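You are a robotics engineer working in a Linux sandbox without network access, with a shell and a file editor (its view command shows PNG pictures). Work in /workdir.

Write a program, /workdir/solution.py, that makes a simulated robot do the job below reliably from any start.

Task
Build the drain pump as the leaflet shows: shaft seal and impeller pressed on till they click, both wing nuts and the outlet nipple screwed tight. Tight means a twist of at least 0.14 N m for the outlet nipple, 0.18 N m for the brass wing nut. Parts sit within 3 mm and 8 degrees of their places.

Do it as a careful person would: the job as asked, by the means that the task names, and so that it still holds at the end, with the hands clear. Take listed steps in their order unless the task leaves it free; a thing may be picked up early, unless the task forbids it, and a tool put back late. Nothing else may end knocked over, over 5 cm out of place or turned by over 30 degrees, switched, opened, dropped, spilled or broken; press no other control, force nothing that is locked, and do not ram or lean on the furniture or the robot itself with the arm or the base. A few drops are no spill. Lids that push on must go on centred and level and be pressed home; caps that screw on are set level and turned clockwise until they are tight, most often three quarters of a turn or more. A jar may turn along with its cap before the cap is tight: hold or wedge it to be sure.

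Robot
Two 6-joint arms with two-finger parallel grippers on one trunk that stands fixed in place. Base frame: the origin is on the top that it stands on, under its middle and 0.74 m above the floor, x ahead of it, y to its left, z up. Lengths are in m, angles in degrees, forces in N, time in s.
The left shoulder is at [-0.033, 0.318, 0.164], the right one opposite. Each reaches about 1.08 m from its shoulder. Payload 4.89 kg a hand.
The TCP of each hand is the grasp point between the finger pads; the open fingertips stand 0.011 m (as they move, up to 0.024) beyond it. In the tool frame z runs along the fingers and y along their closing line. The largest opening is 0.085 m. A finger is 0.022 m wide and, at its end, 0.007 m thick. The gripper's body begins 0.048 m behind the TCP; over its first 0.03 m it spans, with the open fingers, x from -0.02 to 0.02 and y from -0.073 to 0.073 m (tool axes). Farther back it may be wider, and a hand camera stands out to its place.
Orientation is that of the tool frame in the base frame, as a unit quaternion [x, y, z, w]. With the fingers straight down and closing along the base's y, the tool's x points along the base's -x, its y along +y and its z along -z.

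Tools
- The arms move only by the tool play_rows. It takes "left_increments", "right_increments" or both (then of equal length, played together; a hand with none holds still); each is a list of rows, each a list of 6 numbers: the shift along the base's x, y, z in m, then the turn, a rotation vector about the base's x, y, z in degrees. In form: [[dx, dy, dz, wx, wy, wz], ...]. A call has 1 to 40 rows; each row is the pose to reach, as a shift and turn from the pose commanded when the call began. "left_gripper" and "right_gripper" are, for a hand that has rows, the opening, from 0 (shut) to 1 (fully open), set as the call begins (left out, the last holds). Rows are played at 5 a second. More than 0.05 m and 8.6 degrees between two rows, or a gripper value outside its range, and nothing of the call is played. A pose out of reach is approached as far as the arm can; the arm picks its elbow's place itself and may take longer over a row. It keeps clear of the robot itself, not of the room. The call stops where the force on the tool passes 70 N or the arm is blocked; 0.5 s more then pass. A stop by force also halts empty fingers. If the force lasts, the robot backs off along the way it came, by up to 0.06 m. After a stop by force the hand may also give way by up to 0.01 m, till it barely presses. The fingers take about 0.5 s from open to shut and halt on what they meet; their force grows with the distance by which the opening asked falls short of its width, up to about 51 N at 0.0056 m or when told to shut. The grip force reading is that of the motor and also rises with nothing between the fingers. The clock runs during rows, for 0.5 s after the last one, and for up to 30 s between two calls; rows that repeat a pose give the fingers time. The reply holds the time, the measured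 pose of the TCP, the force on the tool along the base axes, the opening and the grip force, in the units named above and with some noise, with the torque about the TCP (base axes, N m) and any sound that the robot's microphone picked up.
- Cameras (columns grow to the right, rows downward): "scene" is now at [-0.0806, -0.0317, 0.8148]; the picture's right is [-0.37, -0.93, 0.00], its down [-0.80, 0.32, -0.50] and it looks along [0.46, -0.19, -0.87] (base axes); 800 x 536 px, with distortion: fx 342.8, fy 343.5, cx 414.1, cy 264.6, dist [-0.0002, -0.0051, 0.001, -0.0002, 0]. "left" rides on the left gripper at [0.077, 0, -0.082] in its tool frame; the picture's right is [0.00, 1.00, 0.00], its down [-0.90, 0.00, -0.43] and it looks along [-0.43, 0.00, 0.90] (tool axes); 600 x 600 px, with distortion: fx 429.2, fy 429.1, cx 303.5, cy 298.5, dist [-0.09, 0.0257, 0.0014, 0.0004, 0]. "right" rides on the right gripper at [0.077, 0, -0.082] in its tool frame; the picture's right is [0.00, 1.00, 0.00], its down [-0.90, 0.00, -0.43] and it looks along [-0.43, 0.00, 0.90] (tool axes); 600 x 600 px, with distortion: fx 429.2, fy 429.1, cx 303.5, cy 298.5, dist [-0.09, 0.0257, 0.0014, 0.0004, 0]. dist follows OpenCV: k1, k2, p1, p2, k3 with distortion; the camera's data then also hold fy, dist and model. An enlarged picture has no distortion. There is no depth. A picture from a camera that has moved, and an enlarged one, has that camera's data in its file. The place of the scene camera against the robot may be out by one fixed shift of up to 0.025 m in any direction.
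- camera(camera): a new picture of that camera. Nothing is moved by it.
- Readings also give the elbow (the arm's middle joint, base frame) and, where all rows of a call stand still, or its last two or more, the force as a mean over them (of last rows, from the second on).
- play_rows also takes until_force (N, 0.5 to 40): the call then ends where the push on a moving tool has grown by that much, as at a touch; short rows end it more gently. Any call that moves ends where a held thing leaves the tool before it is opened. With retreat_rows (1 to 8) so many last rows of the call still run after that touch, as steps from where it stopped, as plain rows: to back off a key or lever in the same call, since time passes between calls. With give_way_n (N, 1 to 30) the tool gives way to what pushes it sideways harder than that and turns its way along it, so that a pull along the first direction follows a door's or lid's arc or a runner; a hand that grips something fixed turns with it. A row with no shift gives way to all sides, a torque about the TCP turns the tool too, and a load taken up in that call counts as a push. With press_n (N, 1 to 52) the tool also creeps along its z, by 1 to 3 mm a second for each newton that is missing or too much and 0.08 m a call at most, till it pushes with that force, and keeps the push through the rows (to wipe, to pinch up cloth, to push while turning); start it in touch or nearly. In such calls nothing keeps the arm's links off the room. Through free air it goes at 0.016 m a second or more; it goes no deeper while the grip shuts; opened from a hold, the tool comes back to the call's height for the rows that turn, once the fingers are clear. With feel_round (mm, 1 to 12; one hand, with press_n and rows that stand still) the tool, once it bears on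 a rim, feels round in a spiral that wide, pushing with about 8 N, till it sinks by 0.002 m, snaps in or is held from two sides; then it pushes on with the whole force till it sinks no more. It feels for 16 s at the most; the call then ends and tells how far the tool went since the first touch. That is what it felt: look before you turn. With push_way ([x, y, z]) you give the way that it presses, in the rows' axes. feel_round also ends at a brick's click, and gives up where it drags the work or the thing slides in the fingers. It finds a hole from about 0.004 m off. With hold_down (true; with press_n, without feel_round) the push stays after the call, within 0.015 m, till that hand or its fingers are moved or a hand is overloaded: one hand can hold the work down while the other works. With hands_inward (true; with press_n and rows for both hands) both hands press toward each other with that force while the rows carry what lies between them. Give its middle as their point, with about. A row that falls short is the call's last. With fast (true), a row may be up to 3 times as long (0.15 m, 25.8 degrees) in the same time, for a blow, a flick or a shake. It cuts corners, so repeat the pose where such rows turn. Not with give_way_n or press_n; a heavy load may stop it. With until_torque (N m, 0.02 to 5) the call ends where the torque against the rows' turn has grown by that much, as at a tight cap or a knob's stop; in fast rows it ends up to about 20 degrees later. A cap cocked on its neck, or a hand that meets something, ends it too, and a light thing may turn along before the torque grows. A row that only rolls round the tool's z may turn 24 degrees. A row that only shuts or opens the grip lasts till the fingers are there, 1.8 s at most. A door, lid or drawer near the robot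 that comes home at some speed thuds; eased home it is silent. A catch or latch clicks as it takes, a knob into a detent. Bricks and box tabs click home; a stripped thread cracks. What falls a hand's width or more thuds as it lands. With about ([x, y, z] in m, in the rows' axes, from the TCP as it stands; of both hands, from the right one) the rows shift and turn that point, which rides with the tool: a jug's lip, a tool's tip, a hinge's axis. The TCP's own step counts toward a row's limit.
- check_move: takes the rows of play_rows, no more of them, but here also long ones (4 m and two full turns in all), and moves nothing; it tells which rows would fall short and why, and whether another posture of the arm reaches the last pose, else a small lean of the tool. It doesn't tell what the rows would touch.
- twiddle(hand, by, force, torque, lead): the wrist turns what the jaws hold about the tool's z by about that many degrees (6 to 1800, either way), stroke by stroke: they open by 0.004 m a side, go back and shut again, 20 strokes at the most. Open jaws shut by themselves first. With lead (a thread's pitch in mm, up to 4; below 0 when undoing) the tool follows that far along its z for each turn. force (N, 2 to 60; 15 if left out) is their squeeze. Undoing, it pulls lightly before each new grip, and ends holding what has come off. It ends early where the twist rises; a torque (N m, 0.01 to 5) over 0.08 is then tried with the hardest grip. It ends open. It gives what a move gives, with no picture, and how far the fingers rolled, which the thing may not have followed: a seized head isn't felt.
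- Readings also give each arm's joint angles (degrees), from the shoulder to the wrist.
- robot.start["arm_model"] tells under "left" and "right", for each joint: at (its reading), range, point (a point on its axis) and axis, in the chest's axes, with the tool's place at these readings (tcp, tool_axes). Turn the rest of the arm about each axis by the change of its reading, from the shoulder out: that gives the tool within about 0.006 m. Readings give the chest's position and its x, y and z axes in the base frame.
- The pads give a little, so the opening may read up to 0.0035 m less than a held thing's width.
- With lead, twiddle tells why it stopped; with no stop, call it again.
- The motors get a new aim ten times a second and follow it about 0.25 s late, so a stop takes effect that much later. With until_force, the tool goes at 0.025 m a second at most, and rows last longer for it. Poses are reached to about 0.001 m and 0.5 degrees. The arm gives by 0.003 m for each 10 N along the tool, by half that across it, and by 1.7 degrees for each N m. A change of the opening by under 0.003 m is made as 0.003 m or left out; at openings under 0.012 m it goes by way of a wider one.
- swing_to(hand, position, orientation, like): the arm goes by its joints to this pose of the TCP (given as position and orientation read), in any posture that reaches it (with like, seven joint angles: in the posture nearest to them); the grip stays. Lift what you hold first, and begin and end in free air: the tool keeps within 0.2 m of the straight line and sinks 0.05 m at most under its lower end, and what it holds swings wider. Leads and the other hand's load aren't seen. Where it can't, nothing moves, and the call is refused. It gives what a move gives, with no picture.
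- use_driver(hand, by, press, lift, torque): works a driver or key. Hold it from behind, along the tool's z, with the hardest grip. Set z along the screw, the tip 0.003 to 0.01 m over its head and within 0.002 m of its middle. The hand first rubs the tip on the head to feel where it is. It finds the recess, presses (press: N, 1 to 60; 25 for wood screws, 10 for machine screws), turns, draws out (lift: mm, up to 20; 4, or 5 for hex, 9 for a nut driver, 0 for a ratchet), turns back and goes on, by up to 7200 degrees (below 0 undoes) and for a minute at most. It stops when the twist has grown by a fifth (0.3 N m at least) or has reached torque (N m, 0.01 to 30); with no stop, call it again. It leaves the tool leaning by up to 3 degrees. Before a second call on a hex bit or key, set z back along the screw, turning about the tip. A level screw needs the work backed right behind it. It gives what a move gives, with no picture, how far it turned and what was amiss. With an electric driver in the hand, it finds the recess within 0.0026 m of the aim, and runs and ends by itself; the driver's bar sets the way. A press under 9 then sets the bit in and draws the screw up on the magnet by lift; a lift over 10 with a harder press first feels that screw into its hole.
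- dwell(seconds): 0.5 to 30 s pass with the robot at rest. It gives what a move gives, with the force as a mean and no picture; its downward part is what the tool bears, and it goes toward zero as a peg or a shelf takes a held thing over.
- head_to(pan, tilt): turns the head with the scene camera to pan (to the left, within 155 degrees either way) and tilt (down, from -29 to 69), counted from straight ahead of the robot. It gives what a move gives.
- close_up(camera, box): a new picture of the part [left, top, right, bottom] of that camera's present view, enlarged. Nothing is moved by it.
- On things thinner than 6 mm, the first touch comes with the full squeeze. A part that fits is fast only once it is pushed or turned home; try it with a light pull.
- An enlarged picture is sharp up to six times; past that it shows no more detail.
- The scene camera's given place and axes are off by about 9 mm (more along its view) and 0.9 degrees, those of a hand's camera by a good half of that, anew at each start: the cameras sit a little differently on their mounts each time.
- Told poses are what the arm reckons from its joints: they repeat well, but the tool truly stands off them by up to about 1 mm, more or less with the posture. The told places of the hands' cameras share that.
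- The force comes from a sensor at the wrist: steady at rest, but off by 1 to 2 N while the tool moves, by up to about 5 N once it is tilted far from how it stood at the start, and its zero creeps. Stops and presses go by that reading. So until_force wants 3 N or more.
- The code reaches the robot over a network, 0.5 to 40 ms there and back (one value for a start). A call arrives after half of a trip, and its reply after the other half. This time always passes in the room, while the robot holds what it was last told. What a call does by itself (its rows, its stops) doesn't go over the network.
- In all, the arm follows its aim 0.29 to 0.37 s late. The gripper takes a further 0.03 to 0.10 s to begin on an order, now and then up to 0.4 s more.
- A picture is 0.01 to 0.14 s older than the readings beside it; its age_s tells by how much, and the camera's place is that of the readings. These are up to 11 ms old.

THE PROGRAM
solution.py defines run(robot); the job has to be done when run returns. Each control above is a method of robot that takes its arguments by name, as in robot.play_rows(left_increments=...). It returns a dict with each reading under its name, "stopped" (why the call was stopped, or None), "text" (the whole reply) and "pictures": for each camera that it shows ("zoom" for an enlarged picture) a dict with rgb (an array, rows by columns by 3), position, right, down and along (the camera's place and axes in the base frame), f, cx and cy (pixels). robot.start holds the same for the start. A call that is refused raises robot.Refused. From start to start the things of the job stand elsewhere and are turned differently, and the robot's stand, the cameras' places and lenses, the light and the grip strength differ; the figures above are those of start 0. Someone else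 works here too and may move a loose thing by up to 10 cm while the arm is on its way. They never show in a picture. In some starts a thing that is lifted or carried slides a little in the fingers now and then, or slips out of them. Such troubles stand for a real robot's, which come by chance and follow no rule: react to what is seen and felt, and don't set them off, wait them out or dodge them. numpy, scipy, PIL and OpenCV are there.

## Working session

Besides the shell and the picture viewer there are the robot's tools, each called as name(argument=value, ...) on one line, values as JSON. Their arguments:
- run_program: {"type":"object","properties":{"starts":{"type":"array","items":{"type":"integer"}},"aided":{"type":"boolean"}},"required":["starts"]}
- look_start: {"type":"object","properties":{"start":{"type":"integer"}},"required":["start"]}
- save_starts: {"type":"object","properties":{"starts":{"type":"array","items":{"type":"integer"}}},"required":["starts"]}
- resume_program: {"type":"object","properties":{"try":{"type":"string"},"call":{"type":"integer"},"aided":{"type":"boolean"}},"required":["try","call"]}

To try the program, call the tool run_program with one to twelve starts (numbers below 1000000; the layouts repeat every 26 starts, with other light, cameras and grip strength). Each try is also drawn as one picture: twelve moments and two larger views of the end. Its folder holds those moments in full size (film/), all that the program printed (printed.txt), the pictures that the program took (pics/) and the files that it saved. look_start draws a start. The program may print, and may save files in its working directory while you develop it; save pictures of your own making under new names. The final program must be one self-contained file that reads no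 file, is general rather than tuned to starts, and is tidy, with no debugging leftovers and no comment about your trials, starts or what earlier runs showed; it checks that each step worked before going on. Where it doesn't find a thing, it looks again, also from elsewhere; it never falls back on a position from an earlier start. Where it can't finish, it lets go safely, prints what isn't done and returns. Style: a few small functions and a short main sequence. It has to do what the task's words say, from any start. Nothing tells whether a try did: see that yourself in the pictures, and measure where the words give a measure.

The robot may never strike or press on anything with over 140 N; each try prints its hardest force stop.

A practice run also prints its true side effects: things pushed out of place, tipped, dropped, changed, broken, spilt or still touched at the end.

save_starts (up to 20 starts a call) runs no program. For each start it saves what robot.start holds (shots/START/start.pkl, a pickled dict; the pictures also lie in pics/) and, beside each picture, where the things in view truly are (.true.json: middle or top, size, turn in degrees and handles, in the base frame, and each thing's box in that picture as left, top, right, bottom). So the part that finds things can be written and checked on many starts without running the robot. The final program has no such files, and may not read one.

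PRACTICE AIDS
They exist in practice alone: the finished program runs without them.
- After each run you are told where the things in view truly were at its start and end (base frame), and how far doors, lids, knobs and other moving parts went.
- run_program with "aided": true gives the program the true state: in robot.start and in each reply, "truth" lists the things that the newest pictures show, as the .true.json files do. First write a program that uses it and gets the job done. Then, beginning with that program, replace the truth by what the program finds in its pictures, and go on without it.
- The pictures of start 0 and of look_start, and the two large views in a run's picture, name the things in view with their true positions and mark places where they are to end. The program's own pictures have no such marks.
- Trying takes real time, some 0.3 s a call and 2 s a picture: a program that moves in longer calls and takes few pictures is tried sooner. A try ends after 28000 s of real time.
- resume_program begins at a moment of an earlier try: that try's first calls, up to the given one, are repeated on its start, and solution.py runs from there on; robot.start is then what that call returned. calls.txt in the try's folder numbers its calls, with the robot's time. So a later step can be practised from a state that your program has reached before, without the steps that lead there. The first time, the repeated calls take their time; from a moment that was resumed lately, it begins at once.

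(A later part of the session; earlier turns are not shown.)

```bash
cd /workdir && cat src/c_see.py
```

```text
# ---------------------------------------------------------------- measuring in pictures

def fingertips(width):
    """How far the fingertips stand beyond the TCP at this opening."""
    return min(np.sqrt(0.0571 ** 2 - (width / 2 - 0.005) ** 2) - 0.032, 0.024)


def shaded(balls, points, eye):
    """Which points have one of the balls between them and the eye."""
    rays, centres = points - eye, balls[:, :3] - eye
    lengths, onto = dot(rays, rays)[:, None], rays @ centres.T
    part = np.clip(onto / lengths, 0.1, 1)
    return (dot(centres, centres) - 2 * part * onto + part ** 2 * lengths < balls[:, 3] ** 2).any(1)


class View:
    """An undistorted picture; mount is the small error of its camera's told place (a row)."""

    def __init__(self, picture, mount, balls=np.zeros((0, 4)), tool=None, width=0.0):
        self.rgb, self.f = picture['rgb'], picture['f']
        self.centre = np.array([picture['cx'], picture['cy']])
        axes = np.transpose([picture['right'], picture['down'], picture['along']])
        self.told = frame(picture['position'], Rotation.from_matrix(axes).as_rotvec(degrees=True))
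        self.mount, self.balls, self.tool, self.width, self.screens = mount, balls, tool, width, []
        self.fields = {}
        self.tones = np.sqrt(cv2.GaussianBlur(self.rgb.astype(np.float32), (0, 0), 1.0) + 4)

    @property
    def camera(self):
        return self.told @ frame(self.mount[:3], self.mount[3:])

    def project(self, points):
        local = carry(inv(self.camera), points)
        return self.f * local[..., :2] / np.maximum(local[..., 2:], MM) + self.centre

    def shows(self, points):
        """Which points lie in the picture and not behind the robot or one of the screening things."""
        pixels, eye = self.project(points), self.camera[:3, 3]
        inside = ((pixels > 4) & (pixels < np.array(self.rgb.shape[1::-1]) - 5)).all(1)
        inside &= ~shaded(self.balls, points, eye)
        for thing in self.screens:
            inside &= ~hidden(thing.shape.solids, carry(inv(thing.pose), points), carry(inv(thing.pose), eye))
        if self.tool is None:
            return inside
        gap, tip = self.width / 2 / MM - 1, fingertips(self.width) / MM + 2
        fingers = [block(-x, x, *sorted((s * gap, s * (gap + thick))), -80, tip - back)
                   for x, thick, back in ((13, 11, 0), (15, 22, 22), (21, 45, 40)) for s in SIDES]
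        to_tool = inv(self.tool)
        return inside & ~hidden(np.array(fingers) * MM, carry(to_tool, points), (to_tool @ self.camera)[:3, 3])

    def colours(self, points):
        return cv2.remap(self.tones, self.project(points).astype(np.float32), None, cv2.INTER_LINEAR,
                         borderMode=cv2.BORDER_REPLICATE)

    def directions(self, blur):
        if blur not in self.fields:
            self.fields[blur] = directions(self.tones, blur)
        return self.fields[blur]

    def outline(self, thing):
        """A thing's visible edge points: in its own frame, as pixels, and their normals in the picture."""
        points, tangents = thing.shape.outline((inv(thing.pose) @ self.camera)[:3, 3])
        shown = self.shows(carry(thing.pose, points))
        points, tangents = points[shown], tangents[shown]
        pixels = self.project(carry(thing.pose, points))
        along = self.project(carry(thing.pose, points + 0.1 * MM * tangents)) - pixels
        return points, pixels, along[:, ::-1] * (1, -1) / (norm(along, axis=1, keepdims=True) + 1e-9)

    def edges_near(self, pixels, normals, reach):
        """For each pixel, how far along its normal the likeliest edge lies, and how strong that is."""
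        steps = np.linspace(-reach, reach, 41)
        step, profile = steps[1] - steps[0], 0
        for aside in (-2, 0, 2):
            at = (pixels + aside * normals[:, ::-1] * (1, -1))[:, None] + steps[:, None] * normals[:, None]
            profile += cv2.remap(self.tones, at.astype(np.float32), None, cv2.INTER_CUBIC,
                                 borderMode=cv2.BORDER_REPLICATE) / 3
        slope = norm(gaussian_filter1d(profile, max(0.7, 0.7 / step), axis=1, order=1, mode='nearest'), axis=2) / step
        peaks = (slope[:, 1:-1] >= slope[:, :-2]) & (slope[:, 1:-1] > slope[:, 2:])
        best = (peaks * np.sqrt(slope[:, 1:-1]) * np.exp(-(steps[1:-1] / reach) ** 2)).argmax(1)
        rows = np.arange(len(best))
        a, b, c = (slope[rows, best + k] for k in range(3))
        between = np.clip(0.5 * (a - c) / np.minimum(a - 2 * b + c, -1e-9), -1, 1)
        return steps[best + 1] + step * between, b * peaks[rows, best]


def edge_equations(view, thing, reach):
    """How far (m) the picture's edges lie from the model's, and how that changes with its pose and the mount."""
    points, pixels, normals = view.outline(thing)
    if len(points) < 8:
        return np.zeros(0), np.zeros((0, 12)), np.zeros(0), 1.0
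    camera, world = view.camera, carry(thing.pose, points)
    local = carry(inv(camera), world)
    pixel = local[:, 2].mean() / view.f
    offsets, strength = view.edges_near(pixels, normals, max(reach / pixel, 2.5))
    across = np.c_[normals, -dot(normals, local[:, :2]) / local[:, 2]] * (local[:, 2].mean() / local[:, 2:])
    in_base = across @ camera[:3, :3].T
    slopes = np.c_[in_base, np.radians(np.cross(world - thing.pose[:3, 3], in_base)),
                   -across, -np.radians(np.cross(local, across))]
    return offsets * pixel, slopes, np.clip(strength / 0.4, 0, 1) * (strength > 0.08), pixel


STANDING = (0.02, 0.02, 0, 0, 0, 20)
FIXED = (0,) * 6


def fit(views, thing, reaches, freedom=STANDING, mount_freedom=FIXED, axes=np.eye(3)):
    """Moves a thing (and the views' mount) till its edges match the pictures; gives the share that do.

    freedom is how far it is likely to be off, in shifts and turns along the axes."""
    spread = block_diag(axes * freedom[:3], axes * freedom[3:], np.diag(mount_freedom))
    moved, share = np.zeros(12), 0.0
    for reach in np.array(reaches) * MM:
        equations = [edge_equations(view, thing, reach) for view in views]
        gaps, slopes, weights = (np.concatenate(part) for part in list(zip(*equations))[:3])
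        if len(gaps) == 0:
            return 0.0
        scale = max(reach / 3, 0.8 * max(e[3] for e in equations))
        slopes, step = slopes @ spread, np.zeros(12)
        for _ in range(10):
            trust = (weights / (1 + ((gaps - slopes @ step) / scale) ** 2)) ** 2 / (3 * scale) ** 2
            step = np.linalg.solve(slopes.T * trust @ slopes + np.eye(12), slopes.T * trust @ gaps - moved)
        moved += step
        thing.pose = displaced(thing.pose, (spread @ step)[:6])
        views[0].mount += (spread @ step)[6:]
        share = np.mean(weights * (abs(gaps - slopes @ step) < 1.5 * scale))
    return share


def directions(tones, blur):
    """The edge direction at each pixel as a doubled angle, of length up to 1."""
    tones = cv2.GaussianBlur(tones, (0, 0), blur)
    slope = cv2.Sobel(tones, cv2.CV_32F, 1, 0) + 1j * cv2.Sobel(tones, cv2.CV_32F, 0, 1)
    return (slope ** 2).sum(2) / ((abs(slope) ** 2).sum(2) + 4 / blur ** 2)


def slide(view, thing, reach, turns=(0,), blur=2.0):
    """Shifts a thing over the table, by up to reach, and turns it to where its outline fits the picture best."""
    field, start, best = view.directions(blur), thing.pose, 0.0
    step = 1.25 * blur * norm(thing.middle - view.camera[:3, 3]) / view.f
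    grid = np.arange(-int(reach / step), int(reach / step) + 1) * step
    shifts = np.array(list(itertools.product(grid, grid, [0])))
    moves = view.project(thing.middle + shifts) - view.project(thing.middle)
    for turn in turns:
        trial = thing.at(start @ spin(turn))
        _, pixels, normals = view.outline(trial)
        if len(pixels) < 12:
            continue
        at = np.clip(pixels[::2] + moves[:, None] + 0.5, 0, np.array(field.shape[::-1]) - 1).astype(int)
        scores = (field[at[..., 1], at[..., 0]] @ (normals[::2] @ (1, -1j)) ** 2).real / at.shape[1]
        if scores.max() > best:
            best, thing.pose = scores.max(), frame(shifts[scores.argmax()]) @ trial.pose
    return best


def circle_map(view, kind, ground):
    """How well the circles round a kind's axis match the picture, for each place on a grid of the table."""
    score = 0
    for radius, height in kind.circles:
        field = directions(view.colours(ground + UP * (height * MM + kind.floor)), 0.9)
        span = np.arange(-int(radius / kind.grain) - 1, int(radius / kind.grain) + 2)
        offset = span + 1j * span[:, None]
        weight = np.maximum(1 - abs(abs(offset) - radius / kind.grain), 0)
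        kernel = weight / weight.sum() * np.exp(2j * np.angle(offset))
        score += cv2.filter2D(field.real, -1, kernel.real) + cv2.filter2D(field.imag, -1, kernel.imag)
    return score / len(kind.circles)


def print_map(view, light, pose, ground):
    """How well the leaflet's print matches the picture, for each place on a grid in the axes of a pose."""
    match = power = 0
    for row, pattern in enumerate(PRINT - PRINT.mean()):
        pixels = view.project(carry(pose, ground + np.array(on_panel(7, 15 * row + 7)) * MM))
        seen = cv2.remap(light, pixels.astype(np.float32), None, cv2.INTER_LINEAR)
        match += cv2.filter2D(seen, -1, pattern[None])
        power += cv2.filter2D(seen ** 2, -1, 1 + 0 * pattern[None])
    return match / np.sqrt(PRINT.size * PRINT.var() * (power + 0.3 * PRINT.size))


def leaflet_in(view, guess=None):
    """The leaflet where its print matches a picture best, anywhere or near a guess; None if it doesn't."""
    start, reach, turns = (guess.pose, 6, range(-8, 9, 2)) if guess else (frame(), 45, range(0, 360, 5))
    grain = 0.015 * view.f / norm(start[:3, 3] + 0.13 * UP - view.camera[:3, 3])
    light = view.tones.min(2)
    light = np.clip(cv2.GaussianBlur(light, (0, 0), 0.3 * grain) - cv2.GaussianBlur(light, (0, 0), 2 * grain), -2, 2)
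    ground = np.dstack(np.meshgrid(np.arange(-reach - 14, reach + 15), np.arange(-reach, reach + 1), [0])) * 0.015
    scores = np.array([print_map(view, light, start @ spin(turn), ground)[:, 14:-14] for turn in turns])
    turn, *place = np.unravel_index(scores.argmax(), scores.shape)
    leaflet = Thing(KINDS['leaflet'], start @ spin(turns[turn]) @ frame(ground[:, 14:][tuple(place)]), score=scores.max())
    return leaflet if leaflet.score > 0.22 and fit([view], leaflet, (10, 8, 6, 4, 4), (0.02, 0.02, 0, 0, 0, 5)) > 0.3 else None


def tinted(view, thing):
    """Whether the picture has the thing's colour at its place."""
    radius, height = thing.kind.skin
    spots = np.array([rim(8, 0)[:, :3] * part * radius / 8 + height * UP for part in (0.8, 1, 1.2)]) * MM
    tints = -2 * np.diff(np.log(view.colours(carry(thing.pose, spots))))
    low, high = np.reshape(thing.kind.tint, (2, 2)).T
    return ((low < tints) & (tints < high)).all(2).mean() > (0.7 if thing.kind.tint is GREY else 0.25)


def matches(view, thing, reach, turns=None):
    """Fits a thing that lies within reach, at any turn if none are given; tells whether it is there."""
    kind, pixel = thing.kind, norm(thing.middle - view.camera[:3, 3]) / view.f
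    if turns is None:
        turns = np.arange(0, kind.period or 1, min(np.degrees(4 * kind.grain * MM / thing.shape.radius), 10))
    slide(view, thing, reach, turns, blur=max(round(kind.grain * MM / pixel), 1.5))
    share = fit([view], thing, np.array([2, 1.4, 1, 1]) * kind.grain)
    shown = view.shows(carry(thing.pose, thing.shape.edges[:, :3])).mean()
    thing.score = np.sqrt(share * slide(view, thing, 0, blur=1.5) * min(shown / 0.8, 1))
    return thing.score > kind.needs and tinted(view, thing)


def sightings(view, kind, area):
    """The things of a kind that a picture shows within an area of the table (two corners)."""
    ground = np.dstack(np.meshgrid(*(np.arange(low, high, kind.grain * MM) for low, high in np.transpose(area)), [0]))
    scores = circle_map(view, kind, ground)
    peaks = (scores == cv2.dilate(scores, np.ones((9, 9)))) & (scores > 0.3)
    things = [Thing(kind, frame(place + UP * kind.floor)) for place in ground[peaks][np.argsort(-scores[peaks])[:150]]]
    things = itertools.compress(things, view.shows(np.reshape([thing.middle for thing in things], (-1, 3))))
    things = itertools.islice((thing for thing in things if tinted(view, thing)), 2 + 2 * kind.count)
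    return sorted((thing for thing in things if matches(view, thing, 2 * kind.grain * MM)), key=lambda thing: -thing.score)
```

```bash
cd /workdir && cat src/d_kin.py src/e_arm.py
```

```text
# ---------------------------------------------------------------- the arms' geometry

UPPER, FORE, OFFSET, WRIST, FLANGE = 0.425, 0.392, 0.134, 0.1, 0.242
LIMITS = np.array([[-168, 168], [-92, 109], [12, 162], [-63, 270], [-167, 167], [-173, 173]])
HANDED = {'left': -1.0, 'right': 1.0}
SHOULDER = {'left': np.array([0.06, 0.42, 0.164]), 'right': np.array([0.06, -0.42, 0.164])}
FEET = np.array([(0, 0), SHOULDER['left'][:2], SHOULDER['right'][:2]])
CAMERA = np.array([0.077, 0, -0.082])
SIGHT = np.array([-0.43, 0, 0.903])
OPEN = 0.085
NOTHING = np.zeros((0, 4))
MAST = np.vstack([np.linspace((0, 0, 0.1, 0.02), (-0.17, 0, 0.78, 0.02), 30),
                  np.linspace((-0.095, 0, 0.11, 0.022), (0.045, 0, 0.11, 0.022), 8),
                  np.linspace((0, 0, 0, 0.052), (0, 0, 0.08, 0.04), 4)])
FIRST_SHOULDER, FIRST_UPPER, FIRST_ELBOW, FIRST_WRIST, FIRST_CAMERA, FIRST_PAD, FIRST_LOAD = 6, 10, 22, 38, 52, 58, 64


def links(hand, joints):
    """For rows of joint angles: the directions and joints of the arm, and the tool's pose."""
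    q, s = np.radians(np.atleast_2d(joints)).T[:, :, None], HANDED[hand]
    out = np.c_[np.cos(q[0]), s * np.sin(q[0]), 0 * q[0]]
    side, pitch = s * np.cross(UP, out), q[1] + q[2] - q[3]
    upper, fore, link, ahead = (np.sin(a) * out + np.cos(a) * UP
                                for a in (q[1], q[1] + q[2], pitch + np.pi / 2, pitch + np.pi))
    z = np.cos(q[4]) * side + np.sin(q[4]) * ahead
    x = np.cos(q[5]) * link + s * np.sin(q[5]) * np.cross(z, link)
    elbow = SHOULDER[hand] + UPPER * upper
    wrist = elbow + FORE * fore
    tool = np.tile(np.eye(4), (len(z), 1, 1))
    tool[:, :3] = np.stack([-x, -np.cross(z, x), z, wrist + OFFSET * side + WRIST * link + FLANGE * z], 2)
    return side, upper, link, elbow, wrist, tool


def joints_for(hand, tools):
    """The joint angles, elbow up and ahead, for tool poses; NaN where there are none."""
    tools, s = np.reshape(tools, (-1, 4, 4)), HANDED[hand]
    x, z = tools[:, :3, 0], tools[:, :3, 2]
    centre = tools[:, :3, 3] - FLANGE * z - SHOULDER[hand]
    with np.errstate(invalid='ignore'):
        turn = np.arctan2(centre[:, 1], centre[:, 0]) - s * np.arcsin(OFFSET / norm(centre[:, :2], axis=1))
        out = np.c_[np.cos(turn), np.sin(turn), 0 * turn]
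        bend = np.arccos(dot(z, s * np.cross(UP, out)))
        pitch = np.arctan2(-dot(z, out), -z[:, 2])
        link = np.cos(pitch)[:, None] * out - np.sin(pitch)[:, None] * UP
        ahead, above = dot(centre - WRIST * link, out), (centre - WRIST * link)[:, 2]
        elbow = np.arccos((ahead ** 2 + above ** 2 - UPPER ** 2 - FORE ** 2) / (2 * UPPER * FORE))
    shoulder = np.arctan2(ahead, above) - np.arctan2(FORE * np.sin(elbow), UPPER + FORE * np.cos(elbow))
    roll = np.arctan2(-s * dot(x, np.cross(z, link)), -dot(x, link))
    joints = np.degrees(np.c_[s * turn, shoulder, elbow, shoulder + elbow - pitch, bend, roll])
    joints[:, 0] = (joints[:, 0] + 180) % 360 - 180
    joints[~((joints > LIMITS[:, 0]) & (joints < LIMITS[:, 1])).all(1) | (dot(centre, out) < 0.12)] = np.nan
    return joints


def posture(turn, roll, radius, height):
    """Joint angles that hold the fingers straight down at this distance from the arm's foot."""
    joints = joints_for('right', frame((SHOULDER['right'][0] + radius, SHOULDER['right'][1], height)) @ DOWN)[0]
    return np.r_[turn, joints[1:5], roll]


def body(hand, joints, width=OPEN, load=NOTHING):
    """The arm as a chain of balls (x, y, z, radius) for rows of joint angles, and its load (balls in tool axes)."""
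    side, _, link, elbow, wrist, tool = links(hand, joints)
    base, flange = SHOULDER[hand] + 0 * side, wrist + OFFSET * side + WRIST * link
    limbs = ((base - 0.155 * UP, base - 0.155 * UP, 0.064, 1), (base - 0.1 * UP, base + 0.02 * UP, 0.06, 5),
             (base + 0.068 * side, base + 0.158 * side, 0.06, 4), (base + 0.138 * side, elbow + 0.138 * side, 0.05, 12),
             (elbow + 0.03 * side, elbow + 0.15 * side, 0.06, 4), (elbow, wrist, 0.04, 12),
             (wrist - 0.013 * side, wrist + 0.127 * side, 0.056, 4), (flange - 0.14 * link, flange, 0.04, 5),
             (flange, flange + 0.14 * tool[:, :3, 2], 0.044, 5))
    half, tip = width / 2, fingertips(width)
    finger = ((0, 0.044 + 0.22 * width, -0.058, 0.018), (0, half + 0.014, -0.035, 0.018), (0, half + 0.004, tip - 0.024, 0.013),
              (-0.006, half + 0.003, tip - 0.006, 0.006), (0.006, half + 0.003, tip - 0.006, 0.006))
    gripper = np.vstack([(0.055, 0, -0.11, 0.022), (0.082, 0, -0.097, 0.02),
                         *((x, s * y, z, r) for x, y, z, r in finger for s in SIDES), load])
    centres = [np.linspace(a, b, count, axis=1) for a, b, _, count in limbs]
    centres = np.hstack(centres + [gripper[:, :3] @ tool[:, :3, :3].transpose(0, 2, 1) + tool[:, None, :3, 3]])
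    radii = np.concatenate([[r] * count for _, _, r, count in limbs] + [gripper[:, 3]])
    return np.dstack([centres, radii + 0 * centres[..., 0]])
# ---------------------------------------------------------------- driving an arm

class Arm:
    def __init__(self, robot, hand):
        self.robot, self.hand, self.reply = robot, hand, robot.start
        self.mount, self.calibrated, self.clicks = np.zeros(6), False, 0
        self.held, self.hold = None, None
        self.first_turn, self.missed = self.joints[0], []

    def reading(self, name):
        return np.array(self.reply[f'{self.hand}_{name}'])

    @property
    def pose(self):
        return frame(self.reading('position'), Rotation.from_quat(self.reading('orientation')).as_rotvec(degrees=True))

    @property
    def joints(self):
        return np.delete(self.reading('joint angles'), 2)

    @property
    def width(self):
        return float(self.reading('width'))

    @property
    def load(self):
        return NOTHING if self.held is None else self.held.at(self.hold).balls

    @property
    def balls(self):
        return body(self.hand, self.joints, self.width, self.load)[0]

    def play(self, rows, width=None, **options):
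        """Plays rows; tells why they were stopped, if they were."""
        options[f'{self.hand}_increments'] = np.asarray(rows, float).tolist()
        if width is not None:
            options[f'{self.hand}_gripper'] = float(np.clip(width / OPEN, 0, 1))
        self.reply = self.robot.play_rows(**options)
        self.clicks += bool(re.search('heard:.*(snap|click)', self.reply['text']))
        if self.held:
            self.held.pose = self.pose @ self.hold
        return self.reply['stopped']

    def grip(self, width):
        self.play(np.zeros((3, 6)), width)

    def shift(self, row, step=0.02, **options):
        """Goes straight by a shift and turn, in rows of the given length."""
        count = min(int(max(norm(row[:3]) / step, norm(row[3:]) / 7)) + 1, 39)
        return self.play(np.minimum(np.arange(1, count + 2) / count, 1)[:, None] * row, **options)

    def lift(self, height, step=0.02, **options):
        return self.shift(np.array([0, 0, height, 0, 0, 0]), step, **options)

    def line(self, goal, step=0.02, **options):
        return self.shift(difference(self.pose, goal), step, **options)

    def follow(self, path, width=None):
        """Goes through rows of joint angles that lie close together."""
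        tools = links(self.hand, path)[-1]
        steps = np.array([difference(a, b) for a, b in zip(tools, tools[1:])])
        effort = np.r_[0, np.cumsum(np.max([norm(steps[:, :3], axis=1) / 0.038, norm(steps[:, 3:], axis=1) / 7,
                                            abs(np.diff(path, axis=0))[:, :3].max(1) / 5], 0))]
        marks = np.linspace(0, effort[-1], int(effort[-1]) + 2)[1:]
        rows = links(self.hand, np.transpose([np.interp([*marks, marks[-1]], effort, angles) for angles in path.T]))[-1]
        for chunk in np.array_split(rows, len(rows) // 24 + 1):
            if self.play(difference(self.pose, chunk), width) or not alike(self.pose, chunk[-1], 0.01, 5):
                reached = norm(difference(self.pose, rows) / (0.038, 0.038, 0.038, 7, 7, 7), axis=1).argmin()
                self.missed.append(rows[-1])
                self.line(rows[reached])
                self.play(difference(self.pose, rows[reached::-1][:4]))
                raise Trouble(f'the {self.hand} arm was held up on its way')

    def expect(self, goal):
        """Checks that the tool got to a pose, and notes it if not."""
        if not alike(self.pose, goal, 0.004, 3):
            self.missed.append(goal)
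            raise Trouble(f'the {self.hand} hand did not get where it should')

    def zoom(self, point=None, radius=None):
        """A picture from the hand's camera, enlarged to a radius round a point if one is given."""
        box = np.array([0, 0, 600, 600])
        if point is not None:
            offset = carry(inv(self.pose), point) - CAMERA
            depth = offset @ SIGHT
            pixel = 300 + 429 * np.array([offset[1], offset @ np.cross(SIGHT, (0, 1, 0))]) / depth
            half = np.clip(429 * radius / depth, 55, 300)
            middle = np.clip(pixel, half, 600 - half)
            box = np.r_[middle - half, middle + half]
        return self.robot.close_up(camera=self.hand, box=[int(b) for b in box])['pictures']['zoom']
```

```bash
cd /workdir && cat src/f_plan.py src/g_find.py
```

```text
# ---------------------------------------------------------------- keeping clear of everything

TRANSIT, SHOULDER_MARGIN = 0.2, 0.028
CHANCE = np.random.default_rng(0)
HEAD_DOUBT, HAND_DOUBT, CLOSE_DOUBT = 0.05, 0.012, 0.002
GROUND = np.array(list(itertools.product(np.arange(-0.4, 0.9, 0.03), np.arange(-0.9, 0.9, 0.03), [0])))


class Bench:
    """The two arms, and what is known of the things on the table."""

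    def __init__(self, robot):
        self.robot, self.builder, self.helper = robot, Arm(robot, 'right'), Arm(robot, 'left')
        self.things, self.pump, self.screws, self.ground = [], None, {}, None
        self.loose = {name: kind.count for name, kind in KINDS.items()}
        self.glances = np.zeros(len(GROUND))

    def other(self, arm):
        return self.helper if arm is self.builder else self.builder

    def named(self, name):
        return [thing for thing in self.things if thing.name == name]

    def in_front(self, points):
        """Which points lie on the stretch of table that the leaflet faces, where the work is laid out."""
        across, ahead = carry(inv(self.named('leaflet')[0].pose), points).T[:2]
        return (abs(across - 0.05) < 0.58) & (abs(ahead + 0.24) < 0.36) & ((abs(across) > 0.2) | (ahead < -0.05))

    def look(self, arm, point=None, radius=None):
        balls = np.vstack([MAST, arm.balls[:FIRST_WRIST], self.other(arm).balls])
        return View(arm.zoom(point, radius), arm.mount, balls, arm.pose, arm.width)

    def look_at(self, arm, thing, margin):
        view = self.look(arm, thing.middle, thing.shape.radius + margin)
        view.screens = [other for other in self.things if other is not thing]
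        return view

    def supposing(self, thing, *moved):
        """The bench as it would be with a thing taken away, or moved."""
        future = copy.copy(self)
        future.things = [other for other in self.things if other is not thing] + list(moved)
        future.loose = {**self.loose, thing.name: len(future.named(thing.name))}
        return future


def thing_gaps(thing, balls):
    """The gap between each ball and a thing, whose solids count as reaching down to the table."""
    x, y, half_x, half_y, r, _, top = thing.shape.solids.T
    u, v, w = np.moveaxis(carry(inv(thing.pose), balls[..., :3]), -1, 0)[..., None]
    flat = np.hypot(np.maximum(abs(u - x) - half_x, 0), np.maximum(abs(v - y) - half_y, 0)) - r - thing.doubt
    return np.hypot(np.maximum(flat, 0), np.maximum(w - top, 0)).min(-1) - balls[..., 3]


def ball_gaps(balls, others):
    """The gap between each ball and the nearest of the others."""
    gaps = cdist(balls.reshape(-1, 4)[:, :3], others[:, :3]) - others[:, 3]
    return gaps.min(1).reshape(balls.shape[:-1]) - balls[..., 3]


def leeway(balls, things, spare=()):
    """The room that each ball of an arm has beyond its margin to the mast, its own arm, the table and the things.

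    The pads and the load may touch the things in spare."""
    index, heights = np.arange(balls.shape[1]), balls[..., 2] - balls[..., 3]
    gaps = ball_gaps(balls, MAST) - np.where(index < FIRST_CAMERA, 0.018, 0.008)
    outer, inner = balls[:, FIRST_WRIST:, None], balls[:, None, :FIRST_ELBOW]
    own = norm(outer[..., :3] - inner[..., :3], axis=3) - outer[..., 3] - inner[..., 3] - 0.03
    gaps[:, FIRST_WRIST:] = np.minimum(gaps[:, FIRST_WRIST:], own.min(2))
    low = (index >= FIRST_SHOULDER) & ((index < FIRST_PAD) | (index < FIRST_LOAD) & (heights < -MM))
    gaps[low] = np.minimum(gaps, heights)[low]
    margins = np.select([index < FIRST_UPPER, index < FIRST_PAD, index < FIRST_LOAD], [SHOULDER_MARGIN, 0.005, MM], 0.005)
    for thing in things:
        part = slice(FIRST_SHOULDER, FIRST_PAD if thing in spare else None)
        gaps[:, part] = np.minimum(gaps[:, part], thing_gaps(thing, balls[:, part]) - margins[part])
    return gaps


def between(start, goal):
    return np.linspace(start, goal, int((abs(goal - start) / (1.5, 1.5, 1.5, 3, 3, 5)).max()) + 2)


def shortest(nodes, free):
    """The shortest way from the first row of joint angles to the second, over others, along free legs; or None."""
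    costs, checked = cdist(*[nodes * (1, 1, 1, 0.5, 0.5, 0.5)] * 2, 'chebyshev') + 5, set()
    for _ in range(150):
        lengths, before = dijkstra(costs, indices=1, return_predecessors=True)
        if np.isinf(lengths[0]):
            break
        legs = [(0, before[0])]
        while legs[-1][1] != 1:
            legs.append((legs[-1][1], before[legs[-1][1]]))
        for i, j in sorted(set(legs) - checked):
            if not free(between(nodes[i], nodes[j])).all():
                costs[i, j] = costs[j, i] = np.inf
                break
            checked.add((i, j))
        else:
            return np.vstack([between(nodes[i], nodes[j]) for i, j in legs])
    return None


def route(bench, arm, goal, width):
    """Rows of joint angles that lead an arm to a goal at transit height or above, clear of everything."""
    start, other = arm.joints, bench.other(arm).balls

    def room(joints):
        balls = body(arm.hand, joints, width, arm.load)
        gaps = np.minimum(leeway(balls, bench.things), ball_gaps(balls, other) - 0.03)
        return np.c_[gaps, links(arm.hand, joints)[-1][:, 2, 3] - TRANSIT + 0.01]

    at_ends, ends = room([start, goal]).min(0), links(arm.hand, [start, goal])[-1]
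    raised = joints_for(arm.hand, [rise(up) @ end for end in ends for up in (0.07, 0.15, 0.23)])
    upright_ones = [posture(turn, roll, radius, height) for turn in (start[0], goal[0]) for roll in (start[5], goal[5])
                    for radius, height in ((0.27, 0.3), (0.3, 0.42), (0.38, 0.25), (0.45, 0.42), (0.55, 0.3), (0.65, 0.42))]
    for count, spare in ((0, 0.02), (12, 0.015), (12, 0.005), (30, 0)):
        least = np.minimum(at_ends - 4 * MM, spare).clip(np.minimum(at_ends, 0)) - MM
        scattered = np.repeat([start, goal], count, 0) + CHANCE.normal(0, (12, 15, 15, 20, 15, 25), (2 * count, 6))
        nodes = np.vstack([start, goal, raised, upright_ones, np.clip(scattered, *LIMITS.T)])
        path = shortest(nodes[(room(nodes) > least).all(1)], lambda joints: room(joints) > least)
        if path is not None:
            return path
    arm.missed.append(ends[1])
    raise Trouble(f'the {arm.hand} arm has no free way')


def backed(pose, height=TRANSIT):
    """A tool pose drawn back along the fingers till it is at least so high."""
    return pose @ rise(max(height - pose[2, 3], 0) / pose[2, 2])


def travel(bench, arm, goal, width=None):
    """Takes the tool to a pose: back to transit height, across, and in along the fingers."""
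    step = difference(arm.pose, goal)
    if norm(step[:2]) > 0.02 or norm(step[3:]) > 20 or abs(joints_for(arm.hand, goal)[0, 5] - arm.joints[5]) > 30:
        if arm.pose[2, 3] < TRANSIT - 0.005 and arm.line(backed(arm.pose), 0.03):
            raise Trouble(f'the {arm.hand} hand was stopped on its way up')
        way_in = joints_for(arm.hand, [backed(goal, height) for height in np.linspace(TRANSIT, 0, 21)])
        arm.follow(np.vstack([route(bench, arm, way_in[0], width or arm.width), way_in]), width)
    elif arm.line(goal, 0.03, width=width):
        raise Trouble(f'the {arm.hand} hand met something')
    arm.expect(goal)


def turn_range(bench, arm):
    """How far an arm may turn on its foot. Its shoulder, which sweeps low, keeps off the tall things;
    the builder's stands still till the motor is located, and the helper stays over the table."""
    now = arm.joints[0]
    if arm is bench.builder and bench.loose['motor'] > sum(thing.doubt < HEAD_DOUBT for thing in bench.named('motor')):
        return now - 2, now + 2
    low, high = LIMITS[0] if arm is bench.builder else (min(arm.first_turn, -30), 130)
    turns = now + np.arange(-330, 331, 2)
    shoulders = body(arm.hand, np.outer(turns, np.eye(6)[0]))[:, FIRST_SHOULDER:FIRST_UPPER]
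    for thing in bench.named('motor') + bench.named('leaflet'):
        gaps = thing_gaps(thing, shoulders).min(1)
        blocked = turns[gaps < min(SHOULDER_MARGIN, gaps[len(turns) // 2])]
        low, high = max([low, *blocked[blocked < now] + 2]), min([high, *blocked[blocked > now] - 2])
    return low, high


def waiting_places(bench, arm):
    """Joint angles at which an arm may wait, with their costs: as it stands, or drawn in and turned aside."""
    now, (low, high) = arm.joints[0], turn_range(bench, arm)
    turns = np.unique(np.clip(np.r_[now, -150:151:15], low, high))
    joints = np.array([posture(turn, 0, 0.33, 0.42) for turn in turns])
    balls = body(arm.hand, joints, arm.width, arm.load)
    clear = leeway(balls, bench.things)[:, FIRST_UPPER + 2:].min(1) > 0
    clear &= ball_gaps(balls, bench.other(arm).balls).min(1) > 0.03
    outward = np.maximum(min(arm.first_turn, -75) - turns, 0)
    return [(0.0, arm.joints), *zip((0.3 + abs(turns - now) / 300 + outward / 40)[clear], joints[clear])]


class Plan(NamedTuple):
    cost: float
    arm: Arm
    poses: np.ndarray
    wait: np.ndarray


def choose(bench, arm, options, costs=0, width=OPEN, load=NOTHING, spare=()):
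    """The cheapest option (a row of tool poses) that an arm can take, with the other arm's waiting place; or None."""
    options, other = np.array(options), bench.other(arm)
    joints = joints_for(arm.hand, options).reshape(len(options), -1, 6)
    costs = costs + (abs(joints[:, 0] - arm.joints) / (200, 200, 200, 400, 400, 400)).max(1) + 0 * joints.sum((1, 2))
    costs += 5 * sum(alike(pose, options[:, -1], 0.1, 20) for pose in arm.missed)
    low, high = turn_range(bench, arm)
    costs[((joints[..., 0] < low) | (joints[..., 0] > high)).any(1)] = np.nan
    order, places = np.argsort(costs)[:np.isfinite(costs).sum()], None
    for batch in (order[k:k + 36] for k in range(0, len(order), 36)):
        balls = body(arm.hand, joints[batch].reshape(-1, 6), width, load)
        room = leeway(balls, bench.things, spare).reshape(len(batch), -1).min(1)
        if room.max() < 0:
            continue
        batch, balls, room = batch[room >= 0], balls.reshape(len(batch), -1, 4)[room >= 0], room[room >= 0]
        places, plans = places or waiting_places(bench, other), []
        for cost, wait in places:
            there = body(other.hand, wait, other.width, other.load)[0]
            inner, outer = (ball_gaps(balls, part).min(1) - 0.03 for part in np.split(there, [FIRST_UPPER + 4]))
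            tight = np.interp(np.minimum(room, inner), (0, 0.015, 0.06), (1.2, 0.3, 0)) + 8 * np.maximum(0.15 - outer, 0)
            totals = np.where(np.minimum(inner, outer) > 0, costs[batch] + cost + tight, np.inf)
            plans.append(Plan(totals.min(), arm, options[batch[totals.argmin()]], wait))
        best = min(plans, key=lambda plan: plan.cost)
        if np.isfinite(best.cost):
            return best
    return None


def make_way(bench, plan):
    """Sends the other arm to the plan's waiting place."""
    other = bench.other(plan.arm)
    if abs(plan.wait - other.joints).max() > 1:
        travel(bench, other, links(other.hand, plan.wait)[-1][0])


def wake(arm):
    """Lifts a hand over everything, and unfolds an arm that stands bent over backward."""
    if arm.lift(0.39 - arm.pose[2, 3]):
        raise Trouble(f'the {arm.hand} hand could not rise')
    if not abs(joints_for(arm.hand, arm.pose)[0] - arm.joints).max() < 5:
        joints = posture(arm.joints[0], arm.joints[5], 0.25, 0.42)
        pose = links(arm.hand, joints)[-1][0]
        arm.reply = arm.robot.swing_to(hand=arm.hand, position=pose[:3, 3].tolist(), like=np.insert(joints, 2, 0).tolist(),
                                       orientation=Rotation.from_matrix(pose[:3, :3]).as_quat().tolist())

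# ---------------------------------------------------------------- finding the things

def enter(bench, found):
    """Notes a thing that was seen, unless it is known better already."""
    known = [thing for thing in bench.named(found.name) if thing is not bench.pump or found.kind is thing.kind]
    near = min(known, key=lambda thing: apart(thing.pose, found.pose), default=None)
    if near and apart(near.pose, found.pose) < 0.025 + 1.5 * abs(near.doubt - found.doubt):
        better = (found.doubt, -found.score) < (near.doubt, -near.score)
    elif len(known) < bench.loose[found.name]:
        return bench.things.append(found)
    else:
        near = min(known, key=lambda thing: thing.score, default=None)
        better = near and found.score > near.score and found.doubt <= near.doubt
    if better:
        near.pose, near.doubt, near.score = found.pose, found.doubt, found.score


def notice(bench, view, doubt):
    """Notes all the things that a wide view shows."""
    eye = view.camera[:3, 3]
    shown = view.shows(GROUND) & (norm(GROUND - eye, axis=1) < 1.45 * eye[2]) & bench.in_front(GROUND)
    bench.glances += shown * (1 if doubt < HEAD_DOUBT else 0.2)
    if shown.sum() < 10:
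        return
    area = np.array([GROUND[shown].min(0) - 0.03, GROUND[shown].max(0) + 0.03])[:, :2]
    for kind in KINDS.values():
        if kind.name == 'motor' and bench.pump:
            kind = bench.pump.kind
        if not (kind.circles and bench.loose[kind.name]):
            continue
        for thing in sightings(view, kind, area):
            foot = np.r_[thing.pose[:3, 3], 0]
            free = kind.name in ('ring', 'ball') or all(thing_gaps(other, foot) > 0 for other in view.screens)
            if free and bench.in_front(foot[:3]):
                view.screens.append(thing.at(thing.pose))
                thing.doubt = doubt if norm(foot[:3] - eye) < 1.4 * eye[2] else HEAD_DOUBT
                enter(bench, thing)


def head_view(bench, box):
    balls = np.vstack([MAST, bench.builder.balls, bench.helper.balls])
    return View(bench.robot.close_up(camera='scene', box=box)['pictures']['zoom'], np.zeros(6), balls)


def look_with_head(bench):
    """Turns the head till it sees the leaflet, and searches the table in front of that."""
    for tilt, pan in itertools.product((69, 55), (-20, 150, 60, -110)):
        bench.robot.head_to(pan=pan, tilt=tilt)
        leaflet = leaflet_in(head_view(bench, [0, 0, 800, 536]))
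        if leaflet:
            break
    else:
        raise Trouble('found no leaflet')
    leaflet.doubt = HEAD_DOUBT
    enter(bench, leaflet)
    for x, y in itertools.product((110, 360), (70, 276)):
        view = head_view(bench, [x, y, x + 330, y + 260])
        view.screens = [Thing(leaflet.kind, leaflet.pose)]
        notice(bench, view, HEAD_DOUBT)


def look_with_hand(bench, arm):
    """Searches what a hand's camera shows."""
    view = bench.look(arm)
    for known in bench.named('leaflet'):
        leaflet = known.doubt > HAND_DOUBT and len(view.outline(known)[0]) > 60 and leaflet_in(view, known)
        if leaflet:
            known.pose, known.doubt = leaflet.pose, HAND_DOUBT
        view.screens.append(Thing(known.kind, known.pose))
    notice(bench, view, HAND_DOUBT)


def viewpoint(bench, arm, thing, distance, avoid=()):
    """A plan to point a hand's camera at a thing, from another side than the poses in avoid."""
    yaws = [yaw for yaw in range(0, 360, 15)
            if all(norm(difference(pose, spin(yaw) @ DOWN)[3:]) > 65 for pose in avoid)]
    tilts, aim = (0, 15, -15, 30, -28), frame(-CAMERA - SIGHT * distance)
    options = [frame(thing.middle) @ spin(yaw) @ DOWN @ frame(turn=(0, -tilt, 0)) @ aim for yaw in yaws for tilt in tilts]
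    sight = np.pad(CAMERA + np.arange(0.05, distance - 0.06, 0.02)[:, None] * SIGHT, ((0, 0), (0, 1)))
    return yaws and choose(bench, arm, [[backed(pose), pose] for pose in options], np.tile(np.abs(tilts), len(yaws)) / 30,
                           arm.width if arm.held else OPEN, np.vstack([sight, arm.load]), [thing])


def go(bench, plan, pose, width=None):
    make_way(bench, plan)
    travel(bench, plan.arm, pose, None if plan.arm.held else width)


def visit(bench, thing):
    """Searches round a thing's supposed place with the hand that gets there best."""
    for distance in (0.42, 0.33, 0.5):
        plans = [viewpoint(bench, arm, thing, distance) for arm in (bench.builder, bench.helper)]
        plans = [(plan.cost + (plan.arm is bench.helper), k) + (plan,) for k, plan in enumerate(plans) if plan]
        if plans:
            plan = min(plans)[-1]
            go(bench, plan, plan.poses[-1], OPEN)
            return look_with_hand(bench, plan.arm)


def survey(bench, names, looks=30, hint=None):
    """Looks about, first near the hint, till the parts named are found and have been seen from a hand."""
    middle = carry(bench.named('leaflet')[0].pose, np.array([0, -0.3, 0])) if hint is None else hint
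    for _ in range(looks):
        vague = sorted((t for t in bench.things if t.doubt > HAND_DOUBT), key=lambda t: t.name not in ('motor', 'leaflet'))
        if vague and bench.named('motor'):
            visit(bench, vague[0])
            if vague[0].doubt > HAND_DOUBT and vague[0].name == 'leaflet':
                vague[0].doubt = HAND_DOUBT
            elif vague[0].doubt > HAND_DOUBT:
                bench.things.remove(vague[0])
        elif any(len(bench.named(name)) < bench.loose[name] for name in names):
            open_ground = bench.in_front(GROUND) & (cdist(GROUND[:, :2], FEET).min(1) > 0.09)
            spot = GROUND[np.where(open_ground, bench.glances + norm(GROUND - middle, axis=1), np.inf).argmin()]
            visit(bench, Thing(KINDS['ball'], frame(spot)))
            bench.glances += 0.5 * (norm(GROUND - spot, axis=1) < 0.07)
        else:
            return


def lose(bench, thing):
    """Forgets where a thing was, and searches for it again."""
    if thing in bench.things:
        bench.things.remove(thing)
    bench.glances[:] = 0
    survey(bench, [thing.name], hint=thing.pose[:3, 3] * (1, 1, 0))
```

```bash
cd /workdir && cat src/h_hand.py
```

```text
# ---------------------------------------------------------------- measuring from close by

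FINE = (2, 1.5, 1, 0.7, 0.5, 0.4)


def track(views, thing, reach, turns=(0,), freedom=STANDING):
    """Measures a thing that lies within reach of its supposed place; tells whether it is there."""
    trial, view = thing.at(thing.pose), views[-1]
    slide(view, trial, reach, turns, blur=max(round(MM * view.f / norm(thing.middle - view.camera[:3, 3])), 1.5))
    found = fit(views, trial, FINE, freedom) > 0.42
    if found:
        thing.pose, thing.doubt = trial.pose, CLOSE_DOUBT
    return found


def align(views, thing):
    """Finds the views' mount, and the place of the thing that they show; gives the share of edges that then match."""
    points, start, seen = thing.shape.edges[::8, :3], thing.pose, []
    for view in views:
        trial = thing.at(start)
        matches(view, trial, 0.03, (-4, 0, 4))
        seen.append(view.project(carry(trial.pose, points)))

    def misses(x):
        views[0].mount[:], thing.pose = x[:6] * (MM, MM, MM, 0.1, 0.1, 0.1), displaced(start, np.r_[x[6:8] * MM, 0, 0, 0, x[8]])
        return np.r_[np.ravel([view.project(carry(thing.pose, points)) for view in views] - np.array(seen)) / 20, x[:6] / 6]

    misses(least_squares(misses, np.zeros(9)).x)
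    return fit(views, thing, (4, 3, 2, 1.5, 1, 1, 0.7, 0.5, 0.5), STANDING, (0.01, 0.01, 0.01, 1, 1, 1))


def viewpoints(bench, arm, thing):
    """Plans, one at a time, to see a thing from four sides."""
    poses = []
    for distance in (0.26, 0.2, 0.26, 0.2):
        plan = viewpoint(bench, arm, thing, distance, poses) or viewpoint(bench, arm, thing, 0.32, poses)
        if plan:
            poses.append(plan.poses[-1])
            yield plan


def calibrate(bench, arm):
    """Finds how a hand's camera sits on its mount, by looking at one thing from several sides."""
    for thing in (thing for name in ('motor', 'housing', 'board', 'impeller', 'nipple') for thing in bench.named(name)):
        if len(list(viewpoints(bench, arm, thing))) < 3:
            continue
        views, trial = [], thing.at(thing.pose)
        for plan in viewpoints(bench, arm, thing):
            go(bench, plan, plan.poses[-1], OPEN)
            views.append(bench.look_at(arm, thing, 0.025))
        arm.calibrated = len(views) > 2 and align(views, trial) > 0.55
        if arm.calibrated:
            thing.pose, thing.doubt = trial.pose, CLOSE_DOUBT
            return
        arm.mount[:] = 0
    raise Trouble(f'the {arm.hand} camera could not be set right')


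def holds_on(bench, arm):
    """Measures how the held thing sits in the fingers; tells whether it is still there."""
    thing, axes = arm.held, arm.pose[:3, :3]
    views = [bench.look(arm, thing.middle, thing.shape.radius + 0.008)]
    for drop, reaches in ((0, FINE), (3, (3,) + FINE), (7, (3,) + FINE)):
        trial = thing.at(rise(-drop * MM) @ thing.pose)
        if fit(views, trial, reaches, (0.0015, 0.0007, 0.003, 2, 5, 4), axes=axes) > 0.5:
            if lean(trial.pose) < 1.5:
                trial.pose = upright(trial.pose)
                fit(views, trial, FINE[-3:], (0.001, 0.001, 0.001, 0, 0, 2))
            thing.pose, arm.hold = trial.pose, inv(arm.pose) @ trial.pose
            return True
    return False


# ---------------------------------------------------------------- picking up and setting down

class Grip(NamedTuple):
    """In mm: the fingertips' height over the foot, the width between the pads, the opening on the way in,
    how much less than the width is asked, and how far the TCP is from the axis. turns: where the pads may lie."""
    tips: float
    width: float
    opening: float
    squeeze: float = 99
    aside: float = 0
    turns: tuple = tuple(range(0, 360, 15))


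GRIPS = {'motor': Grip(66.5, 46.7, 68, turns=(0, 180)), 'seal': Grip(4, 20, 34, squeeze=1.5),
         'impeller': Grip(1, 41.6, 56, turns=tuple(range(30, 360, 60))), 'ring': Grip(0.6, 6.7, 22, aside=25.5),
         'housing': Grip(36, 30.1, 46), 'nut': Grip(2, 14.4, 28, turns=(0, 180, 15, -15, 165, 195)),
         'ball': Grip(3, 16, 30, squeeze=1.5), 'nipple': Grip(18, 17.8, 32)}
UPRIGHT, TILTS = (0,), (0, 12, -12, 24, -24, 35, -35, 45, -45)


def grasp(grip, turn=0, tilt=0):
    """The tool's pose on a part; tilted, it leans about the closing line with its lower corner kept at height."""
    return (spin(turn) @ frame((0, grip.aside * MM, (grip.tips + 6 * abs(np.sin(np.radians(tilt)))) * MM)) @ DOWN
            @ frame(turn=(0, tilt, 0)) @ frame((5 * MM * np.sign(tilt), 0, -fingertips(grip.width * MM))))


def grasp_plan(bench, arm, thing, tilts, roughly=False):
    """A plan to grasp a thing; roughly, the small things round it are left out till they are seen from close by."""
    grip = GRIPS[thing.name]
    grasps = np.array([grasp(grip, turn, tilt) for turn in grip.turns for tilt in tilts])
    costs = np.array([abs(tilt) / 20 + (thing.name == 'nut' and turn % 180 > 0) for turn in grip.turns for tilt in tilts])
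    if thing.name == 'housing' and bench.pump and arm is bench.builder:
        costs += np.nan_to_num(abs(joints_for(arm.hand, bench.pump.pose @ rise(0.08) @ grasps)[:, 5]) / 200, nan=9)
    foot = np.r_[thing.pose[:3, 3], 0]
    spare = [other for other in bench.things if other is thing or other.name == 'board' and thing_gaps(other, foot) < 0.012
             or roughly and other.doubt > CLOSE_DOUBT and other.name != 'leaflet']
    options = [[backed(pose), pose] for pose in thing.pose @ grasps]
    sight = np.pad(np.linspace(CAMERA, (0, 0, 0), 8), ((0, 0), (0, 1)))
    plans = (choose(bench, arm, options, costs, grip.opening * MM, load, spare) for load in (sight, NOTHING))
    return next(filter(None, plans), None)


def look_over(bench, plan, thing):
    """Hovers over a thing and measures it and its neighbours; gives the view of it."""
    arm, period = plan.arm, thing.kind.period
    go(bench, plan, plan.poses[-1] @ rise(-0.09), GRIPS[thing.name].opening * MM)
    wide = bench.look(arm)
    for other in bench.things:
        if other.doubt > CLOSE_DOUBT and other.name not in ('leaflet', thing.name) and apart(other.pose, thing.pose) < 0.15:
            track([wide], other, 0.015, (-5, 0, 5))
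    view = bench.look_at(arm, thing, 0.025)
    if not track([view], thing, 0.022, range(0, period or 1, 5)):
        lose(bench, thing)
        raise Trouble(f'the {thing.name} was not where it had been seen')
    return view


def reach_round(arm, thing, goal):
    """Lowers the open fingers round a thing, feeling for anything in their way."""
    last = np.r_[3 * MM * goal[:3, 2], 0, 0, 0]
    if arm.line(goal @ rise(-3 * MM), 0.005, until_force=8) or arm.shift(last):
        raise Trouble(f'the fingers met something at the {thing.name}')
    arm.expect(goal)


def take(bench, plan, thing, tilts):
    """Picks a thing up after a look from above and one from just over it."""
    arm, grip = plan.arm, GRIPS[thing.name]
    views = [look_over(bench, plan, thing)]
    plan = grasp_plan(bench, arm, thing, tilts)
    if not plan:
        raise Trouble(f'there is no room for the fingers round the {thing.name}')
    on_thing = inv(thing.pose) @ plan.poses[-1]
    over = (thing.shape.solids[:, 6].max() + (9 - grip.tips) * MM) / -on_thing[2, 2]
    go(bench, plan, plan.poses[-1] @ rise(-over), grip.opening * MM)
    views.append(bench.look_at(arm, thing, 0.01))
    raised = any(thing_gaps(board, np.r_[thing.pose[:3, 3], 0]) < 0.01 for board in bench.named('board'))
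    if not track(views, thing, 0.004, freedom=(0.02, 0.02, 0.01 * (raised and thing.name != 'ring'), 0, 0, 20)):
        raise Trouble(f'the {thing.name} was not under the hand')
    goal = thing.pose @ on_thing
    reach_round(arm, thing, goal)
    arm.grip((grip.width - grip.squeeze) * MM)
    if abs(arm.width - grip.width * MM) > 3 * MM:
        arm.grip(grip.opening * MM)
        raise Trouble(f'the fingers missed the {thing.name}')
    bench.things.remove(thing)
    bench.loose[thing.name] -= 1
    arm.held, arm.hold = thing, inv(on_thing)
    arm.line(arm.pose @ rise(-0.05), 0.01)
    if not holds_on(bench, arm):
        raise Trouble(f'the {thing.name} slipped from the fingers')


def release(arm):
    """Opens the fingers and draws them back; gives the thing that they held."""
    thing, arm.held = arm.held, None
    arm.grip(GRIPS[thing.name].opening * MM)
    arm.line(arm.pose @ rise(-0.05), 0.012)
    return thing


def lower(arm, height, force=5):
    """Lowers the held thing till it bears on something, to 3 mm under a height at most."""
    return arm.lift(height - 3 * MM - arm.held.pose[2, 3], 0.0025, until_force=force)


def free_spots(bench, thing):
    """Poses on the table where a thing has room, first those that are roomy, near and handy for the builder."""
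    others = [other for other in bench.things if other is not thing]
    turns = (0, 45, -45, 90) if thing.name == 'motor' else (0,)
    spots = np.array([frame(place) @ spin(heading(thing.pose) + turn) for place in bench.ground for turn in turns])
    edges = np.vstack([np.zeros(3), thing.shape.edges[::6, :3]]) * (1, 1, 0)
    balls = np.pad(edges @ spots[:, :3, :3].transpose(0, 2, 1) + spots[:, None, :3, 3], ((0, 0), (0, 0), (0, 1)))
    room = np.min([ball_gaps(balls, np.c_[FEET, (0, 0, 0), (0.12, 0.11, 0.11)])]
                  + [thing_gaps(other, balls) - 0.03 * (other is bench.pump) for other in others], axis=(0, 2))
    reach = norm(spots[:, :2, 3] - SHOULDER['right'][:2], axis=1)
    costs = (60 * np.maximum(abs(reach - 0.46) - 0.17, 0) + 40 * np.maximum(0.06 - room, 0)
             + 2 * norm(spots[:, :3, 3] - thing.pose[:3, 3], axis=1) + np.tile(np.abs(turns), len(bench.ground)) / 200)
    return spots[room > 0.008][np.argsort(costs[room > 0.008])]


def landings(bench, arm, thing, hold):
    """Plans to set a thing down on the free spots that an arm reaches, the best first."""
    turns = np.array([spin(turn) for turn in range(0, 360, 180 if thing.name == 'motor' else 30)]) @ inv(hold)
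    for spot in free_spots(bench, thing):
        if np.isfinite(joints_for(arm.hand, spot @ turns)).any():
            plan = choose(bench.supposing(thing), arm, [[backed(pose), pose] for pose in spot @ turns], 0,
                          GRIPS[thing.name].opening * MM, thing.at(hold).balls)
            if plan:
                yield plan


def suits(bench, thing):
    """Whether the builder can work on a thing where it stands: grasp a part upright, turn its hand over the motor."""
    if thing.name != 'motor':
        return grasp_plan(bench, bench.builder, thing, UPRIGHT, roughly=True) is not None
    pump = thing.at(thing.pose)
    pump.shape = FINISHED
    places = [thing.pose @ frame((x * MM, y * MM, 0.15)) for x, y in ((0, 0), (-STUD, 0), (STUD, 0), (0, OUTLET))]
    poses = np.array([place @ spin(turn) @ DOWN for place in places for turn in range(0, 360, 30)])
    rolls = joints_for('right', poses)[:, 5]
    return (norm(thing.pose[:2, 3] - SHOULDER['right'][:2]) > 0.255 and np.isnan(rolls).sum() <= len(places)
            and choose(bench.supposing(thing, pump), bench.builder, [poses[np.isfinite(rolls)]], 0, 0.04, spare=[pump]) is not None)


def landing(bench, arm, thing, hold):
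    """The best plan to set a thing down, and whether the builder can then work on it."""
    first = None
    for plan in itertools.islice(landings(bench, arm, thing, hold), 12):
        moved, first = thing.at(plan.poses[-1] @ hold), first or plan
        if suits(bench.supposing(thing, moved), moved):
            return plan, True
    return first, False


def set_down(bench, arm):
    """Sets what a hand holds on a free spot of the table."""
    plan, _ = landing(bench, arm, arm.held, arm.hold)
    if not plan:
        raise Trouble(f'there is no free spot for the {arm.held.name}')
    spot = upright(plan.poses[-1] @ arm.hold)
    go(bench, plan, rise(0.025) @ plan.poses[-1])
    if not holds_on(bench, arm):
        raise Trouble(f'the {arm.held.name} slipped from the fingers')
    arm.line(rise(0.008) @ spot @ inv(arm.hold))
    lower(arm, 0)
    thing = release(arm)
    thing.pose = upright(frame((0, 0, -thing.pose[2, 3])) @ thing.pose)
    bench.things.append(thing)
    bench.loose[thing.name] += 1


def relocate(bench, thing):
    """Carries a thing to where the builder can work on it, or else nearer to there."""
    tilts, choices = TILTS[:3] if thing.name == 'motor' else TILTS, []
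    for arm in (bench.builder, bench.helper):
        plan = grasp_plan(bench, arm, thing, tilts, roughly=True)
        end, good = landing(bench, arm, thing, inv(plan.poses[-1]) @ thing.pose) if plan else (None, False)
        if end:
            choices.append((not good, plan.cost + (arm is bench.helper), len(choices), plan))
    if not choices:
        raise Trouble(f'neither hand can move the {thing.name}')
    plan = min(choices)[-1]
    if not plan.arm.calibrated:
        return calibrate(bench, plan.arm)
    take(bench, plan, thing, tilts)
    set_down(bench, plan.arm)


def make_handy(bench, name):
    """Gives a thing of this name, standing where the builder can work on it."""
    for _ in range(6):
        survey(bench, [name])
        things = sorted(bench.named(name), key=lambda thing: apart(thing.pose, bench.builder.pose))
        if not things:
            raise Trouble(f'found no {name}')
        handy = next((thing for thing in things if suits(bench, thing)), None)
        if not handy:
            relocate(bench, things[0])
        elif bench.builder.calibrated:
            return handy
        else:
            calibrate(bench, bench.builder)
    raise Trouble(f'the {name} could not be brought within reach')


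def fetch(bench, name):
    """Gets a part upright into the builder's hand."""
    if bench.builder.held is None:
        part = make_handy(bench, name)
        take(bench, grasp_plan(bench, bench.builder, part, UPRIGHT, roughly=True), part, UPRIGHT)
```

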